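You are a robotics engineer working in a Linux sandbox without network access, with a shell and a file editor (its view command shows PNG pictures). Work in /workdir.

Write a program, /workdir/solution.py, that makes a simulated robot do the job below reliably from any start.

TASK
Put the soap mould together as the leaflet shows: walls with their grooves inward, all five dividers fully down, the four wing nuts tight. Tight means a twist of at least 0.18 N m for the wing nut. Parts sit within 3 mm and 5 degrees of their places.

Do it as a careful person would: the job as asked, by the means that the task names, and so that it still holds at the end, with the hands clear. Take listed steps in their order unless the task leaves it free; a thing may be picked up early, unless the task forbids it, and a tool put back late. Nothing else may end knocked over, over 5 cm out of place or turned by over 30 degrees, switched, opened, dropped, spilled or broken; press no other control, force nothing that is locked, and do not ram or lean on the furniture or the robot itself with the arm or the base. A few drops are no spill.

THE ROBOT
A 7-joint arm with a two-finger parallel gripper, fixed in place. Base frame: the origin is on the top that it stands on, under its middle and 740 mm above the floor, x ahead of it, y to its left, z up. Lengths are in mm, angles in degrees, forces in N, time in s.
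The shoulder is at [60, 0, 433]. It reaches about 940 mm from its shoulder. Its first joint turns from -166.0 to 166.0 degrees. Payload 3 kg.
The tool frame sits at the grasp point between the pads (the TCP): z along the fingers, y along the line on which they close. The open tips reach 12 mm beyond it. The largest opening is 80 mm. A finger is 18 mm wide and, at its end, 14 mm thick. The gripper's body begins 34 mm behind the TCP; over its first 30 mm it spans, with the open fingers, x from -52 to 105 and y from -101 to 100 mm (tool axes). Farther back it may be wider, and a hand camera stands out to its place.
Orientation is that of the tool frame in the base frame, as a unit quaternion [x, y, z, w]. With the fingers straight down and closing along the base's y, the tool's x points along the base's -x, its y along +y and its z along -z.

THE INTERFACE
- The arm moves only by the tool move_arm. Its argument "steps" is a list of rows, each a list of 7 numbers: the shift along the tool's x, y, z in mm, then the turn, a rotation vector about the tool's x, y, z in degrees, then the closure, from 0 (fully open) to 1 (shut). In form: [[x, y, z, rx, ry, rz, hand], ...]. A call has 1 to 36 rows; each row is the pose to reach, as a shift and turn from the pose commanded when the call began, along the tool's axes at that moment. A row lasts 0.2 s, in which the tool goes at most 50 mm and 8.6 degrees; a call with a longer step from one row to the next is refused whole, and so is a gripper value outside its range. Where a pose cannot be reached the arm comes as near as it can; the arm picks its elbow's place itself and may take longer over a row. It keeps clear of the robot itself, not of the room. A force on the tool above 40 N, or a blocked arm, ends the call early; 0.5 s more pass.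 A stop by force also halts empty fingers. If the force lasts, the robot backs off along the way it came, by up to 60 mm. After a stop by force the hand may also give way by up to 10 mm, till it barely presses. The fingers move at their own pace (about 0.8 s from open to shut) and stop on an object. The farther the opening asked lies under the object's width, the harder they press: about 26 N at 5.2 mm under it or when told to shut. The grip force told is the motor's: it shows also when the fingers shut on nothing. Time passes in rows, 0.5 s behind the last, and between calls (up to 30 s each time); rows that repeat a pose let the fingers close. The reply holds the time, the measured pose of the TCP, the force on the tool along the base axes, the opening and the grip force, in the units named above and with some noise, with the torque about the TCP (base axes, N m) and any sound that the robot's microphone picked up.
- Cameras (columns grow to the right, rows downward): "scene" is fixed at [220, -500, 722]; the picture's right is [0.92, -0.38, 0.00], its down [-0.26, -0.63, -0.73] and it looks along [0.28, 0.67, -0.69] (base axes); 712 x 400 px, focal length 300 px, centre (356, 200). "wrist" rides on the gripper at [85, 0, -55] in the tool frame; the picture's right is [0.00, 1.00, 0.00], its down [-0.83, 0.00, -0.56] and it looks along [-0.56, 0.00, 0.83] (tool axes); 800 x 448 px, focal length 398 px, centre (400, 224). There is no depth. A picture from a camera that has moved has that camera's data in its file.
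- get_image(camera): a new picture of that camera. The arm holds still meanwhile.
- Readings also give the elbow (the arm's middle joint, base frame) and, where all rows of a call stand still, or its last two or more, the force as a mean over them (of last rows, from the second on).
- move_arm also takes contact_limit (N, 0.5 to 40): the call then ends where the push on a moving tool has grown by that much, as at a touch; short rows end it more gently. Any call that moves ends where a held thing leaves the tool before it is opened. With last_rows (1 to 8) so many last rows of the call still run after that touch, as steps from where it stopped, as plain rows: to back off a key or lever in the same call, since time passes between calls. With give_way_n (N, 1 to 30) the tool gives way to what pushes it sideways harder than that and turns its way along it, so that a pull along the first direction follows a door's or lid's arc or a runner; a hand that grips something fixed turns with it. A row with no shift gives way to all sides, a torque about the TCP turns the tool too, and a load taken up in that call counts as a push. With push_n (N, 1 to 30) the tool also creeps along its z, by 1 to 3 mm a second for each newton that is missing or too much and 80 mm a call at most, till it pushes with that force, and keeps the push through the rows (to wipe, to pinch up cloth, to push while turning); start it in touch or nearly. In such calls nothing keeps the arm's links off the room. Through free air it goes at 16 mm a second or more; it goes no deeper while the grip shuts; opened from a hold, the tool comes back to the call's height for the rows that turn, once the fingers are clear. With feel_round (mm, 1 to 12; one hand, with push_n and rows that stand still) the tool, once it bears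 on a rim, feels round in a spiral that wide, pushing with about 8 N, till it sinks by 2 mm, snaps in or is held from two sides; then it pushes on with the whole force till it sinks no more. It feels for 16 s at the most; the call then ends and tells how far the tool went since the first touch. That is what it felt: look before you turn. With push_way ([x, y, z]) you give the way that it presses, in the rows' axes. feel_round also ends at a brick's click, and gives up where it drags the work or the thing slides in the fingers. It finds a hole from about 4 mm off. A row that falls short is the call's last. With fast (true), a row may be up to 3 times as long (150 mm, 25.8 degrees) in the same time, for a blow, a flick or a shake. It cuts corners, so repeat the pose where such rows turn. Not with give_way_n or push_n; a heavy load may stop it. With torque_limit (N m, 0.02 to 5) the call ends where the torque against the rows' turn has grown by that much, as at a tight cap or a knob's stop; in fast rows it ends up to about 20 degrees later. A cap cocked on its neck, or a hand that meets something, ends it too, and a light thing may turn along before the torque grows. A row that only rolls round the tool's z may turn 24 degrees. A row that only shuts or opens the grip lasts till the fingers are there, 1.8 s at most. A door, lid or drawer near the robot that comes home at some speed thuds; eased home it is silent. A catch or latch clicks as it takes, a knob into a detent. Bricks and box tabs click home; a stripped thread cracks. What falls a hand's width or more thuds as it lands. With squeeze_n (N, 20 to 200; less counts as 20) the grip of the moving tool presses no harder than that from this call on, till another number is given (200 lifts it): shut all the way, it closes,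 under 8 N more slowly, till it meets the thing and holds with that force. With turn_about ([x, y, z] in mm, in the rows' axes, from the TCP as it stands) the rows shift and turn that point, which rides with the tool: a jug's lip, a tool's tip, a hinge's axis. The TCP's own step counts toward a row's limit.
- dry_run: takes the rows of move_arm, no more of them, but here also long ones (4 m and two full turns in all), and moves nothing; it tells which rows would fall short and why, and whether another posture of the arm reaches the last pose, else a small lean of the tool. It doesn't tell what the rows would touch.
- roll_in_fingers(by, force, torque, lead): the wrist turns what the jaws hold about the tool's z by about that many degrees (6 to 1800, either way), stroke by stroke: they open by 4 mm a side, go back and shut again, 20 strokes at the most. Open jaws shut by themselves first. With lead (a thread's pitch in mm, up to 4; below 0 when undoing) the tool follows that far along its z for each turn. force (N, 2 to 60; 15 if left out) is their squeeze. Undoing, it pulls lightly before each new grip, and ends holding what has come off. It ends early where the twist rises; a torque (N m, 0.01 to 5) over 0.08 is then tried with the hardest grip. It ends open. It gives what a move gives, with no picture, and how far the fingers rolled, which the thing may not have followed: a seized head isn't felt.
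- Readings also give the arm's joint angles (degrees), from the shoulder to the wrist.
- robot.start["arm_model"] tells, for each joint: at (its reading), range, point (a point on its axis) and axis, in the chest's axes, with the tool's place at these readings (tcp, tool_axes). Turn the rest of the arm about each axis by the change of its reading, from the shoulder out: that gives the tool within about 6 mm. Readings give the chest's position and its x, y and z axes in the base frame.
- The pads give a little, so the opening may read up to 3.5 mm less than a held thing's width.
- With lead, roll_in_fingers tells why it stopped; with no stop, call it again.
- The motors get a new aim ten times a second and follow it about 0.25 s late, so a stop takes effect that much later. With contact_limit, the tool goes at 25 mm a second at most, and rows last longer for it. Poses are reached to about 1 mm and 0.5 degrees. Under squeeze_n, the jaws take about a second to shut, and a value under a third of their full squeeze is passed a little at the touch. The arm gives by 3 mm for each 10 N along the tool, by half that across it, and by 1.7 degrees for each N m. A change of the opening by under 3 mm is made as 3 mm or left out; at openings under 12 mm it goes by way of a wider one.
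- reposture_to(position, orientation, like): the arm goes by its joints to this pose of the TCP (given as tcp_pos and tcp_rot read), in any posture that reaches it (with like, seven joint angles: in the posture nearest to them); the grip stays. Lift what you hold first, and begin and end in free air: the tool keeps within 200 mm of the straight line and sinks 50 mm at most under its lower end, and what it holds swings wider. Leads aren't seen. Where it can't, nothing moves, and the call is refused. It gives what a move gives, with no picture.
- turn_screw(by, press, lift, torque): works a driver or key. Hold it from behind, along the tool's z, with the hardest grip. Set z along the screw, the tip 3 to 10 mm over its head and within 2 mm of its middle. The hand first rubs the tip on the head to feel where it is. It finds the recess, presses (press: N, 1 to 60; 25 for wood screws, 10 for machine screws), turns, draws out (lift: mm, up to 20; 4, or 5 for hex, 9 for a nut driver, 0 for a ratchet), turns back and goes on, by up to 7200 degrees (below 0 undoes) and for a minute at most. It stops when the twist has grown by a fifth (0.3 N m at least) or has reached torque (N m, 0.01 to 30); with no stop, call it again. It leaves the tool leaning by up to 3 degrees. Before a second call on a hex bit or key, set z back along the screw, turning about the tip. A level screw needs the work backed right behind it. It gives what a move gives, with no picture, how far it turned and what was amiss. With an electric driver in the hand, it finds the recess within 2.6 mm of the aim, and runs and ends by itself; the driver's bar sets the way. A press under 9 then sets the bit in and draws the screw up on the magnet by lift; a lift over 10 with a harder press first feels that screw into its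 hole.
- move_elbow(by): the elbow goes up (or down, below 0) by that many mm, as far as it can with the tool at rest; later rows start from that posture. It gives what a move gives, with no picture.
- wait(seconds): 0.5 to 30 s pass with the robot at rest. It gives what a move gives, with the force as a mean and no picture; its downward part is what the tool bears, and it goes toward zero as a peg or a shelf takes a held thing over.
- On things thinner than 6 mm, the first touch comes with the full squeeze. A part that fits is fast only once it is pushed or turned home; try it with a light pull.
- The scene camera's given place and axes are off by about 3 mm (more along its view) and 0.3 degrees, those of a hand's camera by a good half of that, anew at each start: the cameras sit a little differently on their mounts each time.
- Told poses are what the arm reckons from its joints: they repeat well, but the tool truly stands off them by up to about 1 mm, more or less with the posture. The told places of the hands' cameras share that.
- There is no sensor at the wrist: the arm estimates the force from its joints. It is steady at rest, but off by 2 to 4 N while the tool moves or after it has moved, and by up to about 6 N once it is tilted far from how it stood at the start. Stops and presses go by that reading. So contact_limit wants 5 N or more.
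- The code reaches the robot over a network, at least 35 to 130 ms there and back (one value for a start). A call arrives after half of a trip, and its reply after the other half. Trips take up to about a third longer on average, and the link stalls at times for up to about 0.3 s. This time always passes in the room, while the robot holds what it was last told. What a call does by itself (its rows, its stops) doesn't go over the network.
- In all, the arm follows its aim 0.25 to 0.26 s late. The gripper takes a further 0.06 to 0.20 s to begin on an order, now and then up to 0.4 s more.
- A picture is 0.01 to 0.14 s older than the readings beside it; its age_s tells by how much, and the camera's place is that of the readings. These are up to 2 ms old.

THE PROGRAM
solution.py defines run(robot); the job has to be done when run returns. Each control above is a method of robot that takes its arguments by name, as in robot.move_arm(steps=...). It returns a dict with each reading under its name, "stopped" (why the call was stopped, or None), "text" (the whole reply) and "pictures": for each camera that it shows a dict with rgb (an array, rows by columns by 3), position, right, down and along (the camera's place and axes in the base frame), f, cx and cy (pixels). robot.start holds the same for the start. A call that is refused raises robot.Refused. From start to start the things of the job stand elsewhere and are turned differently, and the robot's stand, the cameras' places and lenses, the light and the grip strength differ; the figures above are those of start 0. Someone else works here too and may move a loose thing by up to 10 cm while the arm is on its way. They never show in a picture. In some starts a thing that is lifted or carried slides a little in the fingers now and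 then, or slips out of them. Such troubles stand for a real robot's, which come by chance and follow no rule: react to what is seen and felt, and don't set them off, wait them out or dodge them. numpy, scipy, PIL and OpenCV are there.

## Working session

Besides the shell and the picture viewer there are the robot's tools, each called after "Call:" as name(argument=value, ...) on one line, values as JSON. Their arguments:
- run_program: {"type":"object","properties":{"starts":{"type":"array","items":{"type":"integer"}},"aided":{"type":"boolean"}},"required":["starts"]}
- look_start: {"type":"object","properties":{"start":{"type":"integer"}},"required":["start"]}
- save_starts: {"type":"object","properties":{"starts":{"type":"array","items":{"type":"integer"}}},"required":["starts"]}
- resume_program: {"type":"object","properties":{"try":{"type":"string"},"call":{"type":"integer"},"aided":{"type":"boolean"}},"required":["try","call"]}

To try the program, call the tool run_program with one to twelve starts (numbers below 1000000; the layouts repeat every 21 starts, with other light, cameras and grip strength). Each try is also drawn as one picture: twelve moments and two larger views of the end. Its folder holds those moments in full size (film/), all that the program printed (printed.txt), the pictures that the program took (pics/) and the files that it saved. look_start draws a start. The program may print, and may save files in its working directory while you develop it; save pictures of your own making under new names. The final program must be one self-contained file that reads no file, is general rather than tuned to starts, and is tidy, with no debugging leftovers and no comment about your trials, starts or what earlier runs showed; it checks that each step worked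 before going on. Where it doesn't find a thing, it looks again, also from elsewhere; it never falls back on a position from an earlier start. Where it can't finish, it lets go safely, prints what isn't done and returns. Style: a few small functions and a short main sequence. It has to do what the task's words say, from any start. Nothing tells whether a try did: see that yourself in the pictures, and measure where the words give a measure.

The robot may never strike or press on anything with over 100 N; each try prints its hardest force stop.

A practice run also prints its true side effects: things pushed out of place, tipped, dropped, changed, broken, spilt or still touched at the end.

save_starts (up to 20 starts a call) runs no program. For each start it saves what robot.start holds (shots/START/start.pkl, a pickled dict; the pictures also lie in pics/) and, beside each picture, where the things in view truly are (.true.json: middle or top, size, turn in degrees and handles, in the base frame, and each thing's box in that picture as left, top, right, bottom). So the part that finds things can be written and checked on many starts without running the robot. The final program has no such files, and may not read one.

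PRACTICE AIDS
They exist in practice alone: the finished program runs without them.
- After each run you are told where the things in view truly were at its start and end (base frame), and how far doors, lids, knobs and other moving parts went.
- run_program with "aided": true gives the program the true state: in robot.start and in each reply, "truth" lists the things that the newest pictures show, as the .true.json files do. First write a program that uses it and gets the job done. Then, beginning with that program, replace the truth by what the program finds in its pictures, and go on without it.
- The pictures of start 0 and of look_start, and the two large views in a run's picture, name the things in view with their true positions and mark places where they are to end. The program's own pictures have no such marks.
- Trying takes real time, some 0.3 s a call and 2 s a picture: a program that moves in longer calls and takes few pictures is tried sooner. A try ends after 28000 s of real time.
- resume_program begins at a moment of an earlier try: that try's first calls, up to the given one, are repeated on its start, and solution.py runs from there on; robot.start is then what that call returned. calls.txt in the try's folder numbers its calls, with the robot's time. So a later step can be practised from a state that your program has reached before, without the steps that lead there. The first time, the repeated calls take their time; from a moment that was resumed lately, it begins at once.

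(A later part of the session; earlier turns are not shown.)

```bash
cd /workdir; cat src/d_find.py src/e_bench.py
```

```text
# ---------------------------------------------------------------- finding things

def plan_views(views, centre, radius, height, cell, others=()):
    """A grid on a level round centre, and each view's colours there with where they are valid."""
    steps = np.arange(-radius, radius, cell)
    grid = np.stack([*np.meshgrid(centre[0] + steps, centre[1] + steps), np.full((len(steps),) * 2, height)], -1)
    maps = []
    for view in views:
        pixels = view.project(grid).clip(-50, 5000)
        valid = view.inside(pixels) & (view.sample(pixels, view.unhidden(others)) > 0.9)
        maps.append((view.sample(pixels, view.light) ** (1 / GAMMA), valid))
    return grid, maps


def edge_field(colours, faint=0.02):
    """Edges as complex numbers: the angle is twice the normal's, the size goes up to 1."""
    light = np.log(colours + 20)
    slope = (cv2.Sobel(light, -1, 1, 0) + 1j * cv2.Sobel(light, -1, 0, 1)) / 8
    return np.square(slope).sum(2) / (np.square(abs(slope)).sum(2) + 3 * faint ** 2)


def likeness(colours, hue):
    """How clearly colours have this hue (0 to 1); no hue means any colour."""
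    if hue is None:
        return np.ones(colours.shape[:-1])
    chroma = colours @ np.exp(2j * np.pi * np.arange(3) / 3) / (colours.max(-1) + 10)
    return ((abs(chroma) - 0.15) / 0.1).clip(0, 1) * ((26 - abs(wrap(np.angle(chroma, deg=True) - hue))) / 8).clip(0, 1)


def peaks(image, apart, count):
    """The places of the highest local peaks."""
    found = np.argwhere((image >= ndimage.maximum_filter(image, 2 * apart + 1)) & (image > 0.01))
    return sorted(map(tuple, found), key=lambda at: -image[at])[:count]


def outline_matches(shape, rest, hue, views, centre, radius, count, cell=2.0):
    """Poses, turned from rest about the vertical, at which the shape's top outline best matches the pictures."""
    points, tangents = carry(rest, shape.points), shape.tangents @ rest[:3, :3].T
    level = abs(tangents[:, 2]) < 0.1
    heights = points[level, 2].round()
    height = max(set(heights), key=lambda h: (heights == h).sum() + 2 * (h - heights.min()))
    top, middle = level & (abs(points[:, 2] - height) < 1), carry(rest, shape.middle)
    spots, normals = (points[top, :2] - middle[:2]) @ (1, 1j) / cell, tangents[top, :2] @ (1j, -1)
    half = fft.next_fast_len(int(radius / cell + abs(spots).max()))
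    grid, maps = plan_views(views, centre, half * cell, height, cell)
    field = sum(edge_field(colours) * ndimage.maximum_filter(likeness(colours, hue), 3) * valid for colours, valid in maps)
    field = ndimage.gaussian_filter(field / (sum(valid for _, valid in maps) + 0.3), 0.8)
    spectrum, best, yaws = fft.fft2(field.astype(np.complex64)), np.zeros(field.shape), np.zeros(field.shape)
    for yaw in range(0, 180, 2):
        spin, kernel = np.exp(1j * np.radians(yaw)), np.zeros(field.shape, np.complex64)
        at = np.round(spots * spin)
        np.add.at(kernel, (at.imag.astype(int), at.real.astype(int)), np.square(normals * spin) / len(at))
        score = fft.ifft2(spectrum * fft.fft2(kernel).conj()).real
        yaws[score > best], best = yaw, np.maximum(score, best)
    best[norm(grid[..., :2] - centre[:2], axis=2) > radius] = 0
    return [shift(*grid[at][:2]) @ turn(z=yaws[at]) @ shift(*-middle[:2]) @ rest for at in peaks(best, 3, count)]


def candidates(shape, rests, hue, views, centre, radius, count, others=(), slack=(5, 5, 4, 4, 4, 4), flips=(0,)):
    """Things of this shape that the pictures may show, each with its support, the likeliest first."""
    things = [Thing(shape, pose @ turn(z=flip)) for rest in rests
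              for pose in outline_matches(shape, rest, hue, views, centre, radius, count) for flip in flips]
    return ranked(things, views, slack, others, (8, 6, 4, 3, 2, 2, 1.5))


def ranked(guesses, views, slack, others=(), reaches=(6, 4, 3, 2, 1.5, 1.5)):
    """Fits each guess; returns them with their supports, the likeliest first."""
    return sorted([(guess, fit(guess, views, slack, others, reaches)) for guess in guesses], key=lambda pair: -pair[1])


def mean_clue(points, views, maps):
    """For each point the mean of the maps, over the pictures that show it."""
    total = count = 0
    for view, values in zip(views, maps):
        pixels = view.project(points).clip(-50, 5000)
        found = ndimage.map_coordinates(values, pixels.T[::-1], order=0)
        total, count = total + found, count + view.inside(pixels, 0)
    return total / (count + 0.5)


def covering_poses(shape, spots, views, maps):
    """Poses of the shape's middle near the spots at which it covers most of the maps: one for each roll, the best first."""
    random, size = np.random.default_rng(0), np.ptp(shape.corners, axis=0)
    rows = np.c_[random.choice(spots, 20000), random.uniform((0, -15, 0), (180, 15, 360), (20000, 3))]
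    for spread in (8, 6, 4, 3, 2, 1.5, 1, 1):
        turns = Rotation.from_euler("ZYX", rows[:, 3:], degrees=True).as_matrix()
        rows[:, 2] = np.maximum(rows[:, 2], BOARD_TOP - ((shape.corners - shape.middle) @ turns[:, 2].T).min(0))
        points, scores = rows[:, None, :3] + (shape.body - shape.middle) @ turns.transpose(0, 2, 1), 0
        for view, values in zip(views, maps):
            if view.inside(view.project(spots)).any():
                area = abs(np.einsum("nij,ni->nj", turns, unit(view.camera[:3, 3] - rows[:, :3]))) @ (1 / size)
                scores = scores + area * view.sample(view.project(points).clip(-9, 5000), np.pad(values[1:-1, 1:-1], 1)).mean(1)
        order = np.argsort(-scores)
        groups = [order[rows[order, 5] % 360 // 24 == group][:10] for group in range(15)]
        best = sorted([(scores[group[0]], rows[group[0]]) for group in groups if len(group)], key=lambda pair: -pair[0])
        rows = np.repeat(rows[np.concatenate(groups)], 50, axis=0)
        rows += random.normal(size=rows.shape) * spread * (0.7, 0.7, 0.7, 0.5, 0.5, 1.5)
    return [shift(*row[:3]) @ turn(z=row[3]) @ turn(y=row[4]) @ turn(x=row[5]) for _, row in best]


def specks(views, centre, radius, height, others, count):
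    """Places where the pictures show something small, with edges in all directions."""
    grid, maps = plan_views(views, centre, radius, height, 1.0, others)
    total = 0
    for colours, valid in maps:
        field = edge_field(colours, 0.03) * valid
        total = total + (ndimage.gaussian_filter(abs(field), 6) - abs(ndimage.gaussian_filter(field, 6))) * valid
    score = ndimage.gaussian_filter(total / (sum(valid for _, valid in maps) + 0.3), 2)
    return [(grid[at], score[at]) for at in peaks(score, 12, count)]


def resting(shape, rotation, ground=BOARD_TOP):
    """The shape so turned, lying on the ground with its middle over the origin."""
    middle = carry(rotation, shape.middle)
    return shift(-middle[0], -middle[1], ground - carry(rotation, shape.corners)[:, 2].min()) @ rotation


NUT_RESTS = [turn(x=tilted) @ turn(z=rolled) for tilted, rolled in
             ((0, 0), (99, 0), (117, 0), (94, 17), (94, -17), (142, 0), (142, 31), (142, -31), (178, 0))]


def fit_nut(spot, views, others, grounds=(BOARD_TOP, 0)):
    """The nut near spot in the pose that suits the pictures best, and its support."""
    views = [view for view in views if view.clear(np.array([spot]), others)[0]]
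    views = sorted(views, key=lambda view: norm(view.camera[:3, 3] - spot))[:4]
    if not views:
        return None, 0.0
    scales = [view.focal / norm(view.camera[:3, 3] - spot) for view in views]
    steps = np.arange(-6, 6.1, 1.2)
    offsets = box(steps, steps, grounds)
    fields = [ndimage.gaussian_filter(edge_field(view.rgb, 0.03), 0.8 * scale) * scale for view, scale in zip(views, scales)]
    fields = [np.dstack([field.real, field.imag]).astype(np.float32) for field in fields]
    guesses = []
    for rest, yaw in itertools.product(NUT_RESTS, range(0, 360, 12)):
        pose, scores = shift(*spot[:2]) @ turn(z=yaw) @ resting(NUT, rest, 0), 0
        for view, field in zip(views, fields):
            points, _, normals = (values[::2] for values in view.edges(Thing(NUT, pose), bare=True))
            found = view.sample(view.project(carry(pose, points) + offsets[:, None]), field) @ (1, 1j)
            scores = scores + (found * np.square(normals @ (1, -1j))).real.mean(1)
        guesses += [(scores[at].max(), shift(*offsets[at][scores[at].argmax()]) @ pose)
                    for at in (offsets[:, 2] == ground for ground in grounds)]
    nuts = [Thing(NUT, pose) for _, pose in sorted(guesses, key=lambda guess: -guess[0])[:16]]
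    reaches = np.maximum(np.mean(scales) * np.array([2.5, 2, 1.5, 1, 1, 0, 0]), 1.5)
    return ranked(nuts, views, (3, 3, 3, 15, 15, 15), others, reaches)[0]



# ---------------------------------------------------------------- what stands where

def block(xs, ys, zs):
    """The edges and the solid of a box."""
    rim = [(xs[0], ys[0]), (xs[1], ys[0]), (xs[1], ys[1]), (xs[0], ys[1])]
    return prism(layer(rim, 2, zs[0]), layer(rim, 2, zs[1])), box(xs, ys, zs)


def blocks(*boxes, spacing=8.0):
    lines, solids = zip(*[block(*sides) for sides in boxes])
    return Shape(sum(lines, []), solids, spacing=spacing)


HAND = blocks(((-22, 22), (-101, 101), (-110, -34)), ((-52, -22), (-18, 18), (-80, -37)),
              ((72, 95), (-21, 21), (-82, -48)), ((22, 106), (-21, 21), (-90, -62)),
              ((-45, 45), (-45, 45), (-250, -100)), ((-30, 30), (-90, 0), (-150, -110)))
JAWS = {side: blocks(((-9, 9), (0, side * 14), (-12, 12)), ((-10, 10), (side * 8, side * 20), (-24, -12)),
                     ((-11, 11), (side * 8, side * 26), (-34, -24)), spacing=3) for side in (-1, 1)}
PLINTH = Thing(blocks(((-150, 152), (-140, 220), (0, 102)), ((-100, 135), (-95, 95), (100, 400)), spacing=12), np.eye(4))
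WRIST = blocks(((-65, 65),) * 3, spacing=15)
BOARD = blocks(((-360, 360), (-105, 215), (-BOARD_TOP, 0)))
RACK = blocks(((-7, 7), (-9, 9), (0, 12)), spacing=4)
LEAFLET = blocks(((-290, 290), (-200, 0), (0, 320)), spacing=12)


class Kind:
    """A sort of part.

    entry: the height over the base where it enters; seats: its poses on the base; spots: where (x, z) to grip its faces;
    holds: for taking it when it has fallen, the axis to close along, the width there and the points to grip;
    rack: how far from its middle its rack holds it; ledge (dividers): how far off the middle the wall along it stands.
    """

    def __init__(self, name, shape, hue, thickness, entry, seats, spots, holds, rack=None, ledge=None):
        self.name, self.shape, self.hue, self.thickness, self.entry = name, shape, hue, thickness, entry
        self.seats, self.spots, self.rack, self.ledge = seats, spots, rack, ledge
        self.holds, self.is_wall = holds + [(1, thickness, [(x, 0, z) for x, z in spots])], ledge is None


KINDS = [
    Kind("long wall", LONG_WALL, 35, 18, STUD_HEIGHT, [turn(z=yaw) @ shift(y=-WALL_Y) for yaw in (0, 180)],
         [(x, z) for x in (0, 24, -24, 48, -48, 72, -72) for z in (35, 40)],
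         [(2, WALL_HEIGHT, box(range(-108, 109, 24), (0,), (22.5,)))]),
    Kind("end wall", END_WALL, 35, 8, WALL_HEIGHT, [turn(z=yaw) @ shift(y=-END_X) for yaw in (90, -90)],
         [(x, 37) for x in (0, 15, -15, 35, -35, 52, -52)],
         [(2, WALL_HEIGHT, box((0, 15, -15, 35, -35, 52, -52), (0,), (22.5,)))], 45),
    Kind("long divider", LONG_DIVIDER, 187, 3, WALL_HEIGHT, [shift(y=y) for y in (-LONG_Y, LONG_Y)],
         [(0, 37), (24, 50), (-24, 50), (68, 37), (-68, 37)],
         [(0, 28, box((24, -24), (0,), (53,))), (2, 61, box((24, -24), (0,), (30.5,))), (2, 44, box((72, -72), (0,), (22,)))],
         71, STUD_Y),
    Kind("cross divider", CROSS_DIVIDER, 358, 3, WALL_HEIGHT, [shift(x) @ turn(z=90) for x in (0, CROSS_X, -CROSS_X)],
         [(0, 50), (43, 37), (-43, 37)],
         [(0, 28, [(0, 0, 53)]), (2, 61, [(0, 0, 30.5)]), (2, 44, box((43, -43), (0,), (22,)))], 45, END_X + 1),
]


def distance(first, second):
    """About how far two things are apart."""
    relative = inv(second.pose) @ first.pose
    return min(second.shape.depth(carry(relative, np.vstack([first.shape.points, first.shape.corners]))).min(),
               first.shape.depth(carry(inv(relative), np.vstack([second.shape.points, second.shape.corners]))).min())


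def near(first, second, margin):
    """Do the things' bounding boxes come within margin of each other?"""
    (low, high), (other_low, other_high) = first.bounds, second.bounds
    return (low < other_high + margin).all() and (other_low < high + margin).all()


def overlap(first, second, depth=1.0):
    return near(first, second, 0) and distance(first, second) < -depth


def is_clear(thing, others, margin):
    return all(not near(thing, other, margin) or distance(thing, other) > margin for other in others)


class Held:
    """The shape in the fingers, and the tool's pose on it: as it was taken, and as last measured."""

    def __init__(self, shape, grip):
        self.shape, self.taken, self.grip = shape, grip, grip


class Bench:
    """The base, the parts on it and the loose ones."""

    def __init__(self, arm):
        self.arm, self.base, self.board, self.held = arm, None, None, None
        self.seated, self.loose, self.leaflet, self.racks = [], [], [], []
        self.muddled, self.trouble = True, None

    @property
    def mould(self):
        return [self.base] + [Thing(shape, self.base.pose @ pose) for shape, pose in self.seated]

    @property
    def things(self):
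        return self.mould + self.loose

    @property
    def nuts(self):
        return [thing for thing in self.loose if thing.shape is NUT]

    @property
    def cruise(self):
        """A height at which the tool passes over everything on the board."""
        return max([CRUISE] + [thing.bounds[1][2] + 90 for thing in self.loose if thing.bounds[1][2] > 100])

    def admits(self, *poses):
        """Can the tool go through these poses, with the wrist clear of everything at the last one?"""
        if not self.arm.reaches(*poses):
            return False
        joints = self.arm.chain.solve(poses[-1]) if tilt(poses[-1] @ DOWN) > 40 else None
        if joints is None:
            return tilt(poses[-1] @ DOWN) <= 40
        wrist = Thing(WRIST, shift(*self.arm.chain.forward(joints)[1][5]))
        return wrist.bounds[0][2] > 25 and is_clear(wrist, [*self.things, *self.leaflet, PLINTH], 10)

    def room(self, tool, opening, but=None, also=(), margin=15):
        """How far the hand stays from everything; its fingers may touch the thing given as but."""
        fingers = [Thing(JAWS[side], tool @ shift(y=side * opening / 2)) for side in (-1, 1)]
        hand = Thing(HAND, tool)
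        least = min(margin, hand.bounds[0][2] - BOARD_TOP)
        for piece, thing in itertools.product([hand] + fingers, [*self.things, *self.leaflet, *self.racks, *also, PLINTH]):
            if least > 0 and (piece is hand or thing is not but) and near(piece, thing, least):
                least = min(least, distance(piece, thing))
        return least

    def look_round(self, target, distance, count, but=None):
        """Pictures of target from different sides."""
        arm, views, others = self.arm, [], [thing for thing in self.things if thing is not but]
        poses = [arm.facing(target, distance, yaw, lean) for yaw in range(0, 360, 30) for lean in (5, 20, 35)]
        while poses and len(views) < count:
            def merit(pose):
                eye = (pose @ arm.mount)[:3, 3]
                apart = min([0.7 * distance] + [norm(eye - view.camera[:3, 3]) for view in views])
                return 300 * apart / distance - gap(arm.aim, pose) / 10 + eye[2] / distance * 100
            pose = poses.pop(int(np.argmax([merit(pose) for pose in poses])))
            line = np.linspace(target + (0, 0, 3), (pose @ arm.mount)[:3, 3], 60)
            hidden = any(thing.shape.depth(carry(inv(thing.pose), line)).min() < 2 for thing in others)
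            if (distance > 300 or not hidden) and self.room(pose, 80) > 12 and arm.reaches(lifted(pose, CRUISE), pose):
                arm.travel(pose, self.cruise)
                views.append(arm.look())
        if not views:
            raise Trouble("a place cannot be looked at")
        return views

    def free_seats(self, kind):
        taken = [pose[:2, 3] for shape, pose in self.seated if shape is kind.shape]
        return [seat for seat in kind.seats if all(norm(seat[:2, 3] - place) > 10 for place in taken)]

    def missing(self, kind):
        return len(self.free_seats(kind)) - sum(thing.shape is kind.shape for thing in self.loose)

    def refit_mould(self, views, held=(), poses=None, slack=(2, 2, 0.5, 0.05, 0.05, 1)):
        """Fits the base with all that is seated on it, from each of the poses; returns the best support."""
        shape = Assembly([(BASE, np.eye(4))] + self.seated)
        guesses = [Thing(shape, pose) for pose in poses or [self.base.pose]]
        whole, score = ranked(guesses, views, slack, self.loose + list(held))[0]
        self.base.pose = whole.pose
        return score


class Assembly:
    """Shapes at poses, taken as one shape."""

    def __init__(self, members):
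        self.members = members
        self.corners = np.vstack([carry(pose, shape.corners) for shape, pose in members])

    def outline(self, eye):
        outlines = [(shape.outline(carry(inv(pose), eye)), pose) for shape, pose in self.members]
        return (np.vstack([carry(pose, points) for (points, _), pose in outlines]),
                np.vstack([tangents @ pose[:3, :3].T for (_, tangents), pose in outlines]))

    def hides(self, points, eye, skin=0.15):
        hidden = np.zeros(len(points), bool)
        for shape, pose in self.members:
            hidden[~hidden] = shape.hides(carry(inv(pose), points[~hidden]), carry(inv(pose), eye), skin)
        return hidden
```

```bash
cd /workdir; cat src/ee_survey.py src/ef_handle.py src/f_parts.py
```

```text
# ---------------------------------------------------------------- looking over the bench

def base_poses(views, centre, radius, ahead, others=()):
    """Poses at which the pictures may show the base, with its x axis about along ahead, and their supports."""
    found = candidates(BASE, [shift(z=BOARD_TOP + BASE_HEIGHT)], None, views, centre, radius, 6, others,
                       slack=(8, 8, 0.3, 0.05, 0.05, 3))
    return [(base.pose @ turn(z=180 * (base.pose[:2, 0] @ ahead(base.middle[:2]) < 0)), score) for base, score in found]


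def find_base(bench):
    """Finds the base from high over the table; the board under it and the leaflet behind it follow from that."""
    arm = bench.arm
    arm.go(lifted(arm.pose, 400))
    side, views = bearing(arm.pose[:3, 3]), [arm.overlook()]
    eye = carry(shift(*SHOULDER) @ turn(z=side), (440, 0, 540))
    for yaw, lean in ((0, 0), (60, 25), (-60, 25), (0, 25)):
        if arm.reaches(arm.facing(eye, 0, side + yaw, lean)):
            arm.travel(arm.facing(eye, 0, side + yaw, lean), 380)
            views.append(arm.look())
        pose, score = base_poses(views, np.array([400.0, 0.0]), 600, lambda place: place - SHOULDER)[0]
        log("base", score, as_row(pose))
        if score > 0.45:
            bench.base, bench.board = Thing(BASE, pose), pose @ shift(z=-BASE_HEIGHT)
            bench.leaflet = [Thing(LEAFLET, bench.board @ shift(0, -148, -BOARD_TOP) @ turn(x=29.5))]
            return
    raise Trouble("the base of the mould is not to be seen")


def follow_base(bench, views, held=()):
    """Finds the base anew near where it was."""
    ahead = bench.base.pose[:2, 0]
    poses = [pose for pose, _ in base_poses(views, bench.base.middle, 130, lambda _: ahead, bench.loose + list(held))]
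    score = bench.refit_mould(views, held, poses + [bench.base.pose])
    log("follow", score, as_row(bench.base.pose))
    if score < 0.35:
        raise Trouble("the base of the mould is not where it was")


def overview(bench):
    """Pictures of the whole board from high up, and of its middle from closer by."""
    arm, views = bench.arm, []
    high = [(x, y, 480, 0, lean) for x, y, lean in ((-220, 0, 0), (-60, 110, 0), (130, 0, 10), (300, 90, 25))]
    close = [(150, 120, 270, 0, 20), (60, 100, 270, 180, 15), (20, 120, 270, 90, 0),
             (-120, 120, 270, 90, 25), (-60, 90, 270, -60, 10)]
    for x, y, away, yaw, lean in high + close:
        pose = arm.facing(carry(bench.board, (x, y, BASE_HEIGHT)), away, heading(bench.board) + yaw, lean)
        if arm.reaches(pose) and bench.room(pose, 80) > 10:
            arm.travel(pose, max(380 if away > 300 else 190, bench.cruise))
            views.append(arm.look())
    return views


def colour_clues(bench, kind, views):
    """For each picture a map: 1 where it shows the kind's colour on no known thing, below 0 where it shows no part."""
    twins = [thing for thing in bench.things if any(other.shape is thing.shape and other.hue == kind.hue for other in KINDS)]
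    maps = []
    for view in views:
        hues = {hue: likeness(view.light ** (1 / GAMMA), hue) > 0.3 for hue in {other.hue for other in KINDS}}
        fresh = hues[kind.hue] * view.unhidden(twins, 3)
        if kind.is_wall:  # the table is of wood, too
            fresh *= 1 - view.unhidden([Thing(BOARD, bench.board)], 1)
        maps.append(cv2.GaussianBlur(fresh - ~np.any(list(hues.values()), axis=0) * view.unhidden(), (0, 0), 1.5))
    return maps


def add_parts(bench, kind, found, least, depth=1.0):
    """Takes the likeliest of the parts found for loose ones, if they are near the board and inside nothing else."""
    for part, score in sorted(found, key=lambda pair: -pair[1]):
        nearby = (abs(carry(inv(bench.board), part.middle) - (0, 55, 0)) < (450, 220, 150)).all()
        if bench.missing(kind) and score > least and nearby and not any(overlap(part, other, depth) for other in bench.things):
            log("found", kind.name, score, round(tilt(part.pose)), carry(inv(bench.board), part.middle).round())
            bench.loose.append(part)


def find_resting(bench, kind, views, rests, earlier=()):
    """Looks for missing parts where they were earlier, and wherever they may rest on the board in one of these ways."""
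    maps = colour_clues(bench, kind, views)
    found = candidates(kind.shape, rests, kind.hue, views, bench.board[:3, 3], 500, 3 * bench.missing(kind) + 2,
                       bench.things, flips=(0, 180) if kind.is_wall else (0,))
    found += ranked([part for part in earlier if part.shape is kind.shape], views, (2, 2, 1, 1, 1, 1), bench.things, (3, 2, 1.5))
    doubts = [mean_clue(carry(part.pose, kind.shape.body), views, maps).clip(None, 0).mean() for part, _ in found]
    add_parts(bench, kind, [(part, score + doubt) for (part, score), doubt in zip(found, doubts)], 0.42)


def coloured_spots(bench, kind, views):
    """The places over the board where the pictures best show the kind's colour on no known thing."""
    spots = carry(bench.board, box(range(-420, 421, 6), range(-150, 280, 6), range(0, 100, 6)))
    clues = mean_clue(spots, views, colour_clues(bench, kind, views))
    return spots[clues > max(0.55, np.sort(clues)[-600])]


def find_leaning(bench, kind, views):
    """Looks closely, for a missing part in any pose, where the pictures show its colour."""
    spots = coloured_spots(bench, kind, views)
    log("spots", kind.name, len(spots), len(spots) and carry(inv(bench.board), np.median(spots, axis=0)))
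    if len(spots) < 40:
        return
    close = bench.look_round(np.median(spots, axis=0), 310, 4)
    for view in close: log("close", view=view, things=bench.things)
    views = views + close
    turns = [turn(x=roll) @ turn(z=flip) for roll in (0, 180) for flip in (0, 180)] if kind.is_wall else [turn()]
    poses = covering_poses(kind.shape, spots, views, colour_clues(bench, kind, views))[:8]
    guesses = [Thing(kind.shape, pose @ turned @ shift(*-kind.shape.middle)) for pose in poses for turned in turns]
    log("cover", [(round(tilt(g.pose)), *carry(inv(bench.board), g.middle).round().tolist()) for g in guesses[::len(turns)]])
    found = ranked(guesses, close, (4, 4, 4, 10, 3, 3), bench.things, (9, 6, 4, 3, 2, 2, 1.5))
    log("fits", [(round(float(s), 2), round(tilt(g.pose)), *carry(inv(bench.board), g.middle).round().tolist()) for g, s in found[:5]])
    add_parts(bench, kind, found[:1], 0.4, 3)


def find_nuts(bench, views):
    wanted = len(STUDS) - sum(shape is NUT for shape, _ in bench.seated)
    for spot, _ in specks(views, carry(bench.board, (0, 80, 0)), 460, BOARD_TOP + 5, bench.things + bench.leaflet, 10):
        if len(bench.nuts) < wanted:
            nut, score = fit_nut(spot, views, bench.things)
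            log("speck", score, carry(inv(bench.board), spot), nut and tilt(nut.pose))
            if score > 0.33 and not any(overlap(nut, other) for other in bench.things):
                bench.loose.append(nut)


def adjust(bench, views, by_fingers):
    """Fits all walls and dividers, the base and the pictures' poses to each other; returns the camera's mount."""
    parts = [part for part in bench.things[1:] if part.shape is not NUT]
    bench.base.pose = shift(*bench.base.pose[:2, 3], BOARD_TOP + BASE_HEIGHT) @ turn(z=heading(bench.base.pose))
    slacks = [(4, 4, 2 if by_fingers else 0.3, 0.05, 0.05, 1.5)] + [(2, 2, 2, 1, 0.5, 1)] * len(parts)
    mount = calibrate(views, [bench.base] + parts, slacks, by_fingers)
    rise = shift(z=BOARD_TOP + BASE_HEIGHT - bench.base.pose[2, 3])
    for thing in [bench.base] + parts:
        thing.pose = rise @ thing.pose
    for view in views:
        view.tool = rise @ view.tool
    return mount


def survey(bench):
    """Finds out afresh where everything is, and how the camera sits on the hand."""
    bench.arm.jaws(80)
    if bench.base is None:
        find_base(bench)
    views, earlier, bench.loose = overview(bench), bench.loose, []
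    follow_base(bench, views)
    adjust(bench, views, False)
    for kind in filter(bench.missing, KINDS[::-1]):
        find_resting(bench, kind, views, [shift(z=BOARD_TOP)], earlier)
    bench.arm.mount = adjust(bench, views, True)
    log("mount", as_row(inv(bench.arm.told_mount) @ bench.arm.mount), as_row(bench.base.pose))
    bench.racks = bench.racks or [Thing(RACK, part.pose @ shift(side * kind.rack)) for kind in KINDS for side in (-1, 1)
                                  for part in bench.loose if part.shape is kind.shape and kind.rack and tilt(part.pose) < 10]
    for kind in filter(bench.missing, KINDS[::-1]):
        find_leaning(bench, kind, views)
    for kind in filter(bench.missing, KINDS[::-1]):
        rests = [turn(x=90), turn(x=-90)] + [turn(y=90), turn(y=-90)] * kind.is_wall
        find_resting(bench, kind, views, [resting(kind.shape, rest) for rest in rests])
    find_nuts(bench, views)


# ---------------------------------------------------------------- picking up and setting down

def tip_depth(tool):
    """How far the fingertips reach under the TCP."""
    return 12 * abs(tool[2, 2]) + 9 * abs(tool[2, 0])


def ground_under(thing):
    """The height of the table, the board, the base or the walls, whichever the thing rests on."""
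    levels = np.cumsum([0, BOARD_TOP, BASE_HEIGHT, WALL_HEIGHT])
    return levels[max((levels < thing.bounds[0][2] + 4).sum() - 1, 0)]


def pinching(point, ground, rotation):
    """The tool's pose, so turned, with its fingertips just off the ground and point well on its pads."""
    tool = shift(point[0], point[1], ground + 0.8 + tip_depth(rotation)) @ rotation
    offsets = np.arange(-12, 12.1, 0.5)[:, None] * unit(rotation[:3, 0] * (1, 1, 0))
    inside = carry(inv(tool), point - offsets)
    return shift(*offsets[np.argmax(np.minimum(9 - abs(inside[:, 0]), 12 - inside[:, 2]) - 0.1 * abs(inside[:, 0]))]) @ tool


def can_go(bench, tool, opening, but=None, also=()):
    """Can the tool come down to that pose without touching anything?"""
    return (bench.arm.chain.may_reach(tool) and bench.room(tool, opening, but, also, 2) > 1.5
            and bench.admits(shift(z=115) @ tool, tool))


def touch_down(arm, goal, gap=0.7):
    """Lowers the tool onto what lies near goal's height, and lifts it off by gap."""
    arm.go(shift(z=12) @ goal, contact_limit=8)
    arm.line(shift(z=-4) @ goal, step=3, contact_limit=5)
    height = arm.pose[2, 3] - goal[2, 3] + gap
    for attempt in range(5):
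        arm.checked(arm.follow([shift(z=height + 2 + attempt / 3) @ goal, shift(z=height) @ goal]))
        if abs(arm.pose[2, 3] - goal[2, 3] - height) < 0.4:
            break
    log("touch", height, as_row(inv(goal) @ arm.pose))


def pinch(bench, thing, tool, opening, on_ground):
    """Takes the thing up with the tool at that pose, after a last look at it."""
    arm, before = bench.arm, thing.pose
    arm.jaws(opening)
    arm.travel(shift(z=115) @ tool, bench.cruise)
    arm.go(shift(z=45) @ tool)
    view = arm.look()
    score = fit(thing, [view], (1.5, 1.5, 1.5, 1, 1, 1), bench.things)
    point = carry(tool, (0, 0, 8))
    moved, sight = carry(thing.pose @ inv(before), point) - point, unit(point - view.camera[:3, 3])
    log("again", score, moved, view=view, things=[thing])
    if score < 0.33:
        raise Trouble("a part is not where it was")
    thing.pose = shift(*-sight * (moved @ sight)) @ thing.pose
    tool = shift(*(moved - sight * (moved @ sight))[:2]) @ tool
    if on_ground:
        touch_down(arm, tool)
    else:
        arm.go(tool, contact_limit=8)
    arm.jaws(0)
    log("pinched", arm.opening, arm.reply["grip_force"])
    if arm.opening < 1:
        arm.unreached += [tool] * on_ground
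        raise Trouble("the fingers missed a part")
    bench.loose.remove(thing)
    bench.held = Held(thing.shape, inv(thing.pose) @ arm.pose)
    arm.go(shift(z=20) @ tool, step=5)


def set_down(bench, pose):
    """Lowers the held thing to that pose and lets go; it is loose again."""
    arm, held = bench.arm, bench.held
    tool = pose @ held.grip
    arm.go(shift(z=12) @ tool, contact_limit=8)
    arm.line(tool if held.shape is NUT else shift(z=-3) @ tool, step=2, contact_limit=5)
    log("lowered", as_row(inv(tool) @ arm.pose), arm.force)
    if arm.opening < 1:
        raise Trouble("a part has slipped out of the fingers")
    arm.jaws(arm.opening + (7 if abs(held.grip[0, 1]) > 0.9 and held.shape is not NUT else 16))
    bench.held = None
    bench.loose.append(Thing(held.shape, pose))
    back = tool @ shift(z=-40)
    arm.go(back, lifted(back, max(tool[2, 3] + 115, bench.cruise)))
    return bench.loose[-1]


# ---------------------------------------------------------------- walls and dividers

class Grasp:
    """A way to take a part by its faces: the tool's pose on it, and how far closing the jaws tips the part over."""

    def __init__(self, kind, spot, flip, pitch, tip, roll):
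        self.grip = shift(spot[0], 0, spot[1]) @ turn(z=flip) @ DOWN @ turn(y=pitch)
        edge = shift(y=-np.sign(roll or tip) * kind.thickness / 2)
        self.tipped = edge @ turn(x=tip) @ inv(edge)
        self.opening = kind.thickness + 16 + 1.2 * abs(tip)
        self.cost = abs(spot[0]) / 20 + abs(pitch) / 8 + abs(tip) / 5 + kind.spots.index(spot) / 50
        self.slant = 0

    def way(self, part):
        """The tool's poses from off the part's top to the part."""
        return [part.pose @ offset @ self.tipped @ self.grip for offset in (shift(self.slant, 0, 110), shift(z=18), shift())]


def on_end(part):
    return abs(part.pose[2, 0]) > 0.95


def plan_grasp(bench, kind, part, quick=False):
    """The simplest grasp, and a seat for it, that the arm reaches with room to spare; or None."""
    if tilt(part.pose) > 52 and not on_end(part):
        return None
    roll = 0 if on_end(part) or abs(part.pose[2, 1]) < 0.14 else np.sign(part.pose[2, 1])
    tips = np.arange(-28, 29, 4) if kind.shape is LONG_WALL and not (quick or on_end(part)) else -roll * np.arange(0, 1 + 28 * abs(roll), 7)
    pitches = (-18, 0, 18) if quick else range(-30, 31, 6)
    grasps = [Grasp(kind, *how, roll) for how in itertools.product(kind.spots[:5 if quick else None], (0, 180), pitches, tips)]
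    seats = [seat @ turn(z=yaw) for yaw in ((0,) if kind.is_wall else (0, 180)) for seat in bench.free_seats(kind)]
    least, best = np.inf, None
    for grasp in sorted(grasps, key=lambda grasp: grasp.cost):
        if grasp.cost >= least:
            break
        tool = grasp.way(part)[-1]
        if not bench.arm.chain.may_reach(tool):
            continue
        room = bench.room(tool, grasp.opening, part)
        cost = grasp.cost + max(8 - room, 0) / 2
        if room < 1.5 or cost >= least:
            continue
        outward = np.sign(part.pose[:2, 0] @ (tool[:2, 3] - SHOULDER))
        for grasp.slant in outward * np.array([0] if on_end(part) else [0, 30, 55, 75]):
            way = grasp.way(part)
            if bench.admits(*way) and (tilt(part.pose) < 25 or bench.admits(shift(z=210 * on_end(part) + 30) @ way[0], way[0])):
                places = [(seat, bench.base.pose @ seat @ grasp.grip) for seat in seats]
                seat = next((seat for seat, place in places if bench.room(place, kind.thickness + 12) > 3
                             and bench.arm.reaches(shift(z=80) @ place, place)), None)
                least, best = (least, best) if seat is None else (cost, (grasp, seat))
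                break
    return best


def take(bench, kind, part, grasp):
    """Grips the part and lifts it."""
    arm = bench.arm
    arm.jaws(grasp.opening)
    arm.travel(grasp.way(part)[0], bench.cruise)
    view, old = arm.look(), part.pose
    slack = (1, 3, 3, 1.5, 0.5, 0.5) if tilt(part.pose) > 10 else (3, 3, 0.5, 0.3, 0.3, 1.5)
    score = fit(part, [view], slack, bench.things)
    log("pregrasp", kind.name, score, as_row(inv(old) @ part.pose), view=view, things=[part])
    if score < 0.42:
        raise Trouble(f"the {kind.name} is not where it was")
    way = grasp.way(part)
    arm.go(way[0])
    arm.go(*way[1:], contact_limit=10)
    arm.jaws(0)
    log("closed", arm.opening, arm.reply["grip_force"], arm.force, as_row(inv(way[2]) @ arm.pose))
    if not max(kind.thickness - 3.5, 1) < arm.opening < kind.thickness + 2:
        raise Trouble(f"the fingers missed the {kind.name}")
    bench.loose.remove(part)
    bench.held = Held(kind.shape, grasp.grip)
    way = [shift(z=height) @ way[2] for height in (110, 18)] if tilt(part.pose) > 25 else way
    arm.checked(arm.follow(straight(arm.aim, way[1], 6) + straight(way[1], way[0], 30)))


def in_fingers(view, held, pitches):
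    """The held part as the picture shows it, its support, and whether it has slid since it was taken."""
    part = Thing(held.shape, view.tool @ inv(held.taken))
    fit(part, [view], (0, 0.5, 0, 0.3, 0, 0.5), reaches=(5, 4, 3, 2))
    grip, marks = inv(part.pose) @ view.tool, Thing(held.shape.marks, part.pose)
    score = fit(marks, [view], (0.4, 0, 0.4, 0, 0.3, 0), reaches=(5, 4, 3, 2, 2))
    guesses = [Thing(marks.shape, shift(z=-drop) @ view.tool @ turn(y=pitch) @ inv(grip))
               for drop in (-3, 0, 3, 6, 9, 12) for pitch in pitches]
    slid, slid_score = ranked(guesses, [view], (1, 0, 2, 0, 2, 0), reaches=(8, 5, 3, 2, 2))[0]
    has_slid = slid_score > score + 0.12 and gap(slid.pose @ grip, view.tool) > 3
    part.pose = slid.pose if has_slid else marks.pose
    log("marks", score, as_row(inv(view.tool) @ marks.pose @ grip)[[0, 2, 4]], slid_score - score, as_row(inv(view.tool) @ slid.pose @ grip)[[0, 2, 4]])
    return part, fit(part, [view], (0, 0.3, 0, 0.2, 0, 0.3), reaches=(3, 2, 2)), has_slid


def see_held(bench, pitches=(0, -4, 4, -8, 8)):
    """Measures how the part sits in the fingers; returns the picture and the part in it."""
    arm, held = bench.arm, bench.held
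    if arm.opening < 1:
        raise Trouble("a part has slipped out of the fingers")
    view = arm.look()
    part, score, has_slid = in_fingers(view, held, pitches)
    log("held", score, as_row(inv(view.tool) @ part.pose @ held.taken), has_slid, view=view, things=[part])
    if score < 0.35:
        raise Trouble("a part is not to be seen in the fingers")
    held.grip = inv(part.pose) @ view.tool
    held.taken = held.grip if has_slid else held.taken
    return view, part


def hover(bench, seat, height, see):
    """Brings the held thing over its seat and measures both; looks from higher up if the base has moved."""
    arm = bench.arm
    for _ in range(6):
        goal = bench.base.pose @ shift(z=height) @ seat @ bench.held.grip
        if gap(arm.aim, goal) > 70:
            arm.travel(shift(z=82 - height) @ goal, max(arm.aim[2, 3], bench.cruise))
        else:
            arm.go(lifted(goal, arm.aim[2, 3]), goal, contact_limit=10)
        old = bench.base.pose
        view, thing = see(bench)
        score = bench.refit_mould([view], [thing])
        log("mould", score, as_row(inv(old) @ bench.base.pose), view=view, things=bench.mould + [thing])
        if score < 0.36:
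            bench.base.pose, views = old, []
            for yaw in (0, 180, 90):
                pose = arm.facing(bench.base.middle, 340, heading(bench.board) + yaw, 34)
                if arm.reaches(pose):
                    arm.travel(pose, 220)
                    views.append(arm.look())
            follow_base(bench, views)
        elif gap(arm.aim, bench.base.pose @ shift(z=height) @ seat @ bench.held.grip) < 8:
            return
    raise Trouble("a part could not be brought over its place")


def level(bench, kind, seat):
    """Presses the held divider on the top of a wall, so that it sits straight in the fingers again."""
    arm, held = bench.arm, bench.held
    ledge = bench.base.pose @ shift(z=WALL_HEIGHT) @ turn(z=heading(seat)) @ shift(y=kind.ledge)
    tool = ledge @ held.taken
    arm.go(lifted(arm.aim, tool[2, 3] + 35))
    arm.go(shift(z=35) @ tool)
    arm.line(shift(z=-15) @ tool, step=3, contact_limit=12)
    log("levelled", as_row(inv(tool) @ arm.pose), arm.force)
    held.taken = held.grip = shift(z=arm.pose[2, 3] - tool[2, 3]) @ held.taken
    arm.go(shift(z=25) @ tool)


def blocked_end(bench, seat):
    """Which end of the held divider has stayed up: 1 or -1 along the seat's x, or 0 if it is level."""
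    view, held = bench.arm.look(), bench.held
    guesses = [Thing(held.shape, view.tool @ turn(y=pitch) @ inv(held.grip)) for pitch in range(-21, 22, 7)]
    part, score = ranked(guesses, [view], (1, 0.5, 3, 0.3, 3, 0.5), bench.mould, (8, 5, 3, 2, 2))[0]
    slope = (inv(bench.base.pose @ seat) @ part.pose)[2, 0]
    log("blocked", score, np.degrees(slope), view=view, things=[part])
    return np.sign(slope) * (abs(slope) > 0.09)


def insert(bench, kind, seat):
    """Lowers the held part into its seat and lets go of it."""
    arm, aside = bench.arm, 0.0
    for attempt in range(10):
        hover(bench, seat, kind.entry + 8, see_held)
        goal = bench.base.pose @ seat @ shift(aside) @ spiral(attempt) @ bench.held.grip
        arm.settle(shift(z=kind.entry + 4) @ goal, kind.shape.corners[:, 0].max())
        heights = [*np.arange(kind.entry + 2, kind.entry - 7, -2), 25, 6, 4, 2, 0, -1.5, -3]
        stopped = arm.follow([shift(z=height) @ goal for height in heights], contact_limit=10 + attempt)
        log("down", attempt, stopped, as_row(inv(goal) @ arm.pose), arm.force)
        if arm.opening < 1:
            break
        if 3 < arm.pose[2, 3] - goal[2, 3] < kind.entry - 10:
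            end = 0 if kind.is_wall else blocked_end(bench, seat)
            aside -= 1.5 * end
            if not end:
                stopped = arm.line(shift(z=-10) @ goal, step=1.5, contact_limit=27)
                log("pushed", stopped, as_row(inv(goal) @ arm.pose), arm.force)
        if arm.pose[2, 3] - goal[2, 3] < 4:
            arm.jaws(kind.thickness + 12)
            bench.held = None
            return arm.go(shift(z=80) @ goal)
        if not kind.is_wall:
            level(bench, kind, seat)
    raise Trouble(f"the {kind.name} does not go in")


def check_seated(bench, kind, seat):
    view = bench.arm.look()
    bench.refit_mould([view])
    guesses = [Thing(kind.shape, bench.base.pose @ seat @ shift(z=height)) for height in (0, 5, 10)]
    part, score = ranked(guesses, [view], (0.7, 0.7, 4, 0.5, 3, 0.3), bench.mould)[0]
    ends = carry(inv(bench.base.pose) @ part.pose, [(x, 0, 0) for x in kind.shape.corners[:, 0]])
    log("seated", score, as_row(inv(bench.base.pose @ seat) @ part.pose), ends[:, 2].max(), view=view, things=bench.mould + [part])
    if score < 0.4 or ends[:, 2].max() > 4.5:
        raise Trouble(f"the {kind.name} is not down in its place")
    bench.seated.append((kind.shape, seat))
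```

```bash
cd /workdir; cat src/ff_fallen.py src/h_main.py
```

```text
# ---------------------------------------------------------------- fallen walls and dividers

def rests_for(kind, grip):
    """The ways in which a part so held can be set down, each with a cost: upright, on its end or flat."""
    ways = [(0, 75, turn()), (130, 45, turn(x=90)), (130, 45, turn(x=-90))]
    ways += [(30, 91, turn(y=angle)) for angle in (90, -90) if kind.is_wall]
    leans = [tilt(rest @ grip @ DOWN) for _, _, rest in ways]
    return sorted([(cost + lean, rest) for (cost, most, rest), lean in zip(ways, leans)
                   if lean < most and abs((rest @ grip)[2, 1]) < 0.5], key=lambda pair: pair[0])


def part_pinches(kind, part):
    """Ways to take a part by two opposite sides, the best first: the tool's pose, its opening and the hold."""
    ways = []
    for (axis, width, points), side, lean in itertools.product(kind.holds, (1, -1), range(-45, 46, 5)):
        across = side * part.pose[:3, axis]
        yaw, slope = np.degrees([np.arctan2(-across[0], across[1]), np.arcsin(across[2])])
        rests = rests_for(kind, inv(part.pose) @ turn(z=yaw) @ turn(x=slope) @ DOWN @ turn(y=lean))
        slants = list(itertools.product((0, 12, -12, 24, -24), (0, 8, -8))) if axis else [(0, 0)]
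        for point, (skew, roll) in itertools.product(points, slants) if rests and abs(slope) < 35 else ():
            cost = rests[0][0] + abs(skew) + 1.5 * abs(roll) + abs(point[0]) / 6 - rests[0][1][2, 0] * point[0] / 8
            ways.append((cost, (axis, width, point), yaw + skew, slope + roll, lean, skew, roll))
    for _, (axis, width, point), yaw, slope, lean, skew, roll in sorted(ways, key=lambda way: way[0]):
        rotation, place = turn(z=yaw) @ turn(x=slope) @ DOWN @ turn(y=lean), carry(part.pose, point)
        opening = min(width + (12 if axis else 6) + 0.55 * abs(skew), 80)
        ground = max(ground_under(part) + (opening / 2 + 14) * abs(rotation[2, 1]), place[2] - 8)
        bite = place[2] + kind.thickness / 2 - ground - 0.8 - width / 2 * abs(np.sin(np.radians(roll)))
        if bite > min(kind.thickness / 2, 4) - 0.3:
            yield pinching(place, ground, rotation), opening, (axis, width, point)


def square_up(held, axis, point):
    """Closing jaws turn the held part until its axis lies along theirs, and centre it."""
    pose = inv(held.grip)
    pose = turn(*np.degrees(np.cross(pose[:3, axis], (0, np.sign(pose[1, axis]), 0)))) @ pose
    held.grip = inv(shift(y=-carry(pose, point)[1]) @ pose)


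def see_pinched(bench):
    """Measures a held part that may have swung about the pads."""
    view, held = bench.arm.look(), bench.held
    guesses = [Thing(held.shape, view.tool @ shift(z=8) @ turn(y=pitch) @ shift(z=-8) @ inv(held.grip))
               for pitch in (0, 5, -5, 12, -12, 20, -20, 30, -30, 42, -42, 55, -55)]
    part, score = ranked(guesses, [view], (3, 1, 3, 3, 5, 4), reaches=(14, 10, 6, 4, 3, 2, 2))[0]
    log("swung", score, as_row(inv(view.tool) @ part.pose @ held.grip), view=view, things=[part])
    if bench.arm.opening < 1 or score < 0.35:
        raise Trouble("a part has slipped in the fingers")
    held.grip = inv(part.pose) @ view.tool


def may_be_taken(bench, kind, part):
    if tilt(part.pose) < 25 or on_end(part):
        return plan_grasp(bench, kind, part, quick=True) is not None
    return any(can_go(bench, tool, opening, part) for tool, opening, _ in itertools.islice(part_pinches(kind, part), 20))


def resting_place(bench, kind):
    """A pose for the held part on a free spot of the board, from which it can be taken again."""
    grip, hand = bench.held.grip, bench.arm.pose[:2, 3]
    spots = [bench.board @ shift(x, y) for x, y in itertools.product(range(-330, 331, 30), range(-60, 191, 25))]
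    spots.sort(key=lambda spot: norm(spot[:2, 3] - hand) / 3 + abs(norm(spot[:2, 3] - SHOULDER) - 550)
               + abs((inv(bench.board) @ spot)[1, 3] - 100))
    for choosy, (_, rest) in itertools.product((True, False), rests_for(kind, grip)):
        for spot, yaw in itertools.product(spots, range(0, 360, 30)):
            part = Thing(kind.shape, spot @ turn(z=yaw) @ resting(kind.shape, rest, 0))
            corners = carry(inv(bench.board) @ part.pose, kind.shape.corners)[:, :2]
            if ((abs(corners - (0, 55)) < (355, 155)).all() and is_clear(part, bench.things + bench.racks, 16)
                    and can_go(bench, part.pose @ grip, bench.arm.opening + 16)
                    and (not choosy or may_be_taken(bench, kind, part))):
                return part.pose
    raise Trouble(f"there is no free spot for the {kind.name}")


def put_aside(bench, kind):
    """Sets the held part down on the board, as near to upright as the hand allows."""
    arm, pose = bench.arm, None
    for _ in range(4):
        see_pinched(bench)
        if pose is None or not can_go(bench, pose @ bench.held.grip, arm.opening + 16):
            pose = resting_place(bench, kind)
            log("place", carry(inv(bench.board) @ pose, kind.shape.middle), pose[2, :3], tilt(pose @ bench.held.grip @ DOWN))
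        above = shift(z=100) @ pose @ bench.held.grip
        if gap(arm.aim, above) < 15:
            break
        arm.travel(above, max(above[2, 3], bench.cruise))
    return set_down(bench, pose)


def turn_over(bench, kind, part):
    """Takes up a part that cannot be gripped from its top, and sets it down a step nearer to that."""
    for tool, opening, (axis, width, point) in part_pinches(kind, part):
        if can_go(bench, tool, opening, part):
            log("hold", axis, point, opening, tilt(tool @ DOWN), as_row(inv(part.pose) @ tool))
            pinch(bench, part, tool, opening, True)
            square_up(bench.held, axis, point)
            bench.arm.go(shift(z=100) @ tool, step=20)
            return put_aside(bench, kind)
    return None


def slid(bench, part, yaw):
    """The part slid that way by up to 80 mm, or until it meets something."""
    others = [(thing, min(distance(part, thing), 0)) for thing in bench.things + bench.racks
              if thing is not part and near(part, thing, 80)]
    moved = part
    for _ in range(16):
        ahead = Thing(part.shape, shift(*turn(z=yaw)[:3, 0] * 5) @ moved.pose)
        if any(overlap(ahead, thing, 1.2 - depth) for thing, depth in others):
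            break
        moved = ahead
    return moved


def awkwardness(bench, part, moved):
    """How hard the part would be to get at, so moved: too far, too near, off the board or close to others."""
    away = norm(moved.middle[:2] - SHOULDER)
    outside = abs(carry(inv(bench.board), moved.middle)[:2] - (0, 55)) - (310, 120)
    crowd = sum(max(35 - distance(moved, thing), 0) for thing in bench.things
                if thing is not part and thing.shape is not NUT and near(moved, thing, 35))
    return 2 * max(away - 720, 330 - away, 0) + 2 * outside.clip(0).sum() + crowd - norm(moved.middle - part.middle) / 2


def sweeps(bench, kind, part, flat):
    """Ways for the shut fingers to drag a flat part by its top, or to push a leaning one by its end: a pose and a shift."""
    end, along = kind.shape.corners[:, 0].max(), heading(part.pose)
    places = [slid(bench, part, along + yaw) for yaw in range(0, 360, 30 if flat else 180)]
    ways = [moved.middle - part.middle for moved in sorted(places, key=lambda moved: awkwardness(bench, part, moved))]
    for way in [way for way in ways[:4] if norm(way) > 12]:
        xs = end * np.array([0, 0.4, -0.4, 0.8, -0.8]) if flat else [-np.sign(way @ part.pose[:3, 0]) * (end + 20)]
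        sides = (bearing(part.middle), along + 90, along - 90)
        for x, z, lean, side, yaw in itertools.product(xs, (22, 10, 34), (0, 14, 27, 36), sides, (180, 0, 90, -90)):
            point = carry(part.pose, (x, 0, z)) + (0, 0, kind.thickness / 2 if flat else -4)
            rotation = turn(z=side) @ turn(y=-lean) @ turn(z=along - side + yaw) @ DOWN
            yield shift(*point) @ shift(z=tip_depth(rotation)) @ rotation, way * (1 if flat else 1 + 4 / norm(way))


def nudge(bench, kind, part):
    """Shifts a part that cannot be gripped where it is; returns whether there was a way to."""
    arm, flat = bench.arm, abs(part.pose[2, 1]) > 0.9
    for tool, way in sweeps(bench, kind, part, flat):
        if all(can_go(bench, shift(*way * share) @ tool, 0, part) for share in (0, 1, 0.33, 0.66)):
            log("nudge", flat, carry(inv(part.pose), tool[:3, 3]), tilt(tool @ DOWN), way @ bench.board[:3, :3])
            arm.jaws(0)
            arm.travel(shift(z=115) @ tool, bench.cruise)
            arm.go(shift(z=15) @ tool, contact_limit=8)
            arm.line(shift(z=-6 * flat) @ tool, step=3, contact_limit=5)
            press = {"push_n": 6, "push_way": (-arm.aim[2, :3]).tolist()} if flat else {}
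            stopped = arm.follow([arm.aim] * 2 + straight(arm.aim, shift(*way) @ arm.aim, 5), contact_limit=14, **press)
            log("nudged", stopped, (arm.pose - tool)[:3, 3] @ bench.board[:3, :3], arm.force)
            arm.go(shift(*-2 * unit(way)) @ shift(z=6) @ arm.pose, lifted(arm.pose, bench.cruise))
            survey(bench)
            return True
    return False


def place(bench, kind):
    """Puts one part of this kind in its place."""
    for _ in range(7):
        parts = sorted((part for part in bench.loose if part.shape is kind.shape),
                       key=lambda part: (not on_end(part), norm(part.middle - bench.base.middle)))
        for part in parts:
            plan = plan_grasp(bench, kind, part)
            if plan:
                take(bench, kind, part, plan[0])
                insert(bench, kind, plan[1])
                return check_seated(bench, kind, plan[1])
        parts.sort(key=lambda part: -tilt(part.pose))
        if not any(step(bench, kind, part) for step in (turn_over, nudge) for part in parts):
            break
    raise Trouble(f"a {kind.name} is missing or cannot be gripped")


# ---------------------------------------------------------------- the job

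def put_away(bench):
    """Sets down what the hand still holds."""
    arm, held = bench.arm, bench.held
    arm.line(lifted(arm.pose, 170))
    if held.shape is NUT:
        pose = lying_place(bench, Thing(NUT, arm.pose @ inv(held.grip)), False)
        arm.travel(shift(z=115) @ pose @ held.grip)
        set_down(bench, pose)
    else:
        put_aside(bench, next(kind for kind in KINDS if kind.shape is held.shape))


def let_go(bench):
    """Frees the hand and lifts it clear; a thing for which no free spot is found is lowered till it rests."""
    arm = bench.arm
    if bench.held and arm.opening > 1:
        log("STILL HELD")
        try:
            put_away(bench)
        except Trouble:
            arm.line(shift(z=BOARD_TOP - arm.pose[2, 3]) @ arm.pose, step=5, contact_limit=8)
    bench.held = None
    arm.jaws(max(arm.opening + 12, 80 * (1 - arm.closure)))
    arm.line(lifted(arm.pose, bench.cruise + 55))


def persist(bench, step, *arguments):
    """Does a step; after a mishap it looks over the bench and begins the step anew. Returns whether it worked."""
    for attempt in range(6):
        try:
            if bench.muddled:
                let_go(bench)
                survey(bench)
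                bench.muddled = False
            step(bench, *arguments)
            return True
        except (Trouble, bench.arm.robot.Refused) as trouble:
            log("TROUBLE", step.__name__, trouble, bench.arm.reply["time"], bench.arm.pose[:3, 3], bench.arm.opening)
            bench.muddled, bench.trouble = True, trouble
    return False


def assemble(bench):
    """Takes the leaflet's steps in their order; returns what is left undone."""
    persist(bench, stand_nuts)
    for index, kind in enumerate(KINDS):
        while bench.free_seats(kind):
            if not persist(bench, place, kind):
                return [f"the {kind.name}s" for kind in KINDS[index:]] + ["the wing nuts"]
    loose = sum(not persist(bench, fasten, stud) for stud in (STUDS[0], STUDS[3], STUDS[1], STUDS[2]))
    return [f"{loose} of the wing nuts"] if loose else []


def run(robot):
    bench = Bench(Arm(robot))
    undone = assemble(bench)
    try:
        let_go(bench)
    except (Trouble, robot.Refused) as trouble:
        print(f"The hand is not clear: {trouble}.")
    print(f"Not done: {', '.join(undone)} ({bench.trouble})." if undone else "The mould is together.")
```

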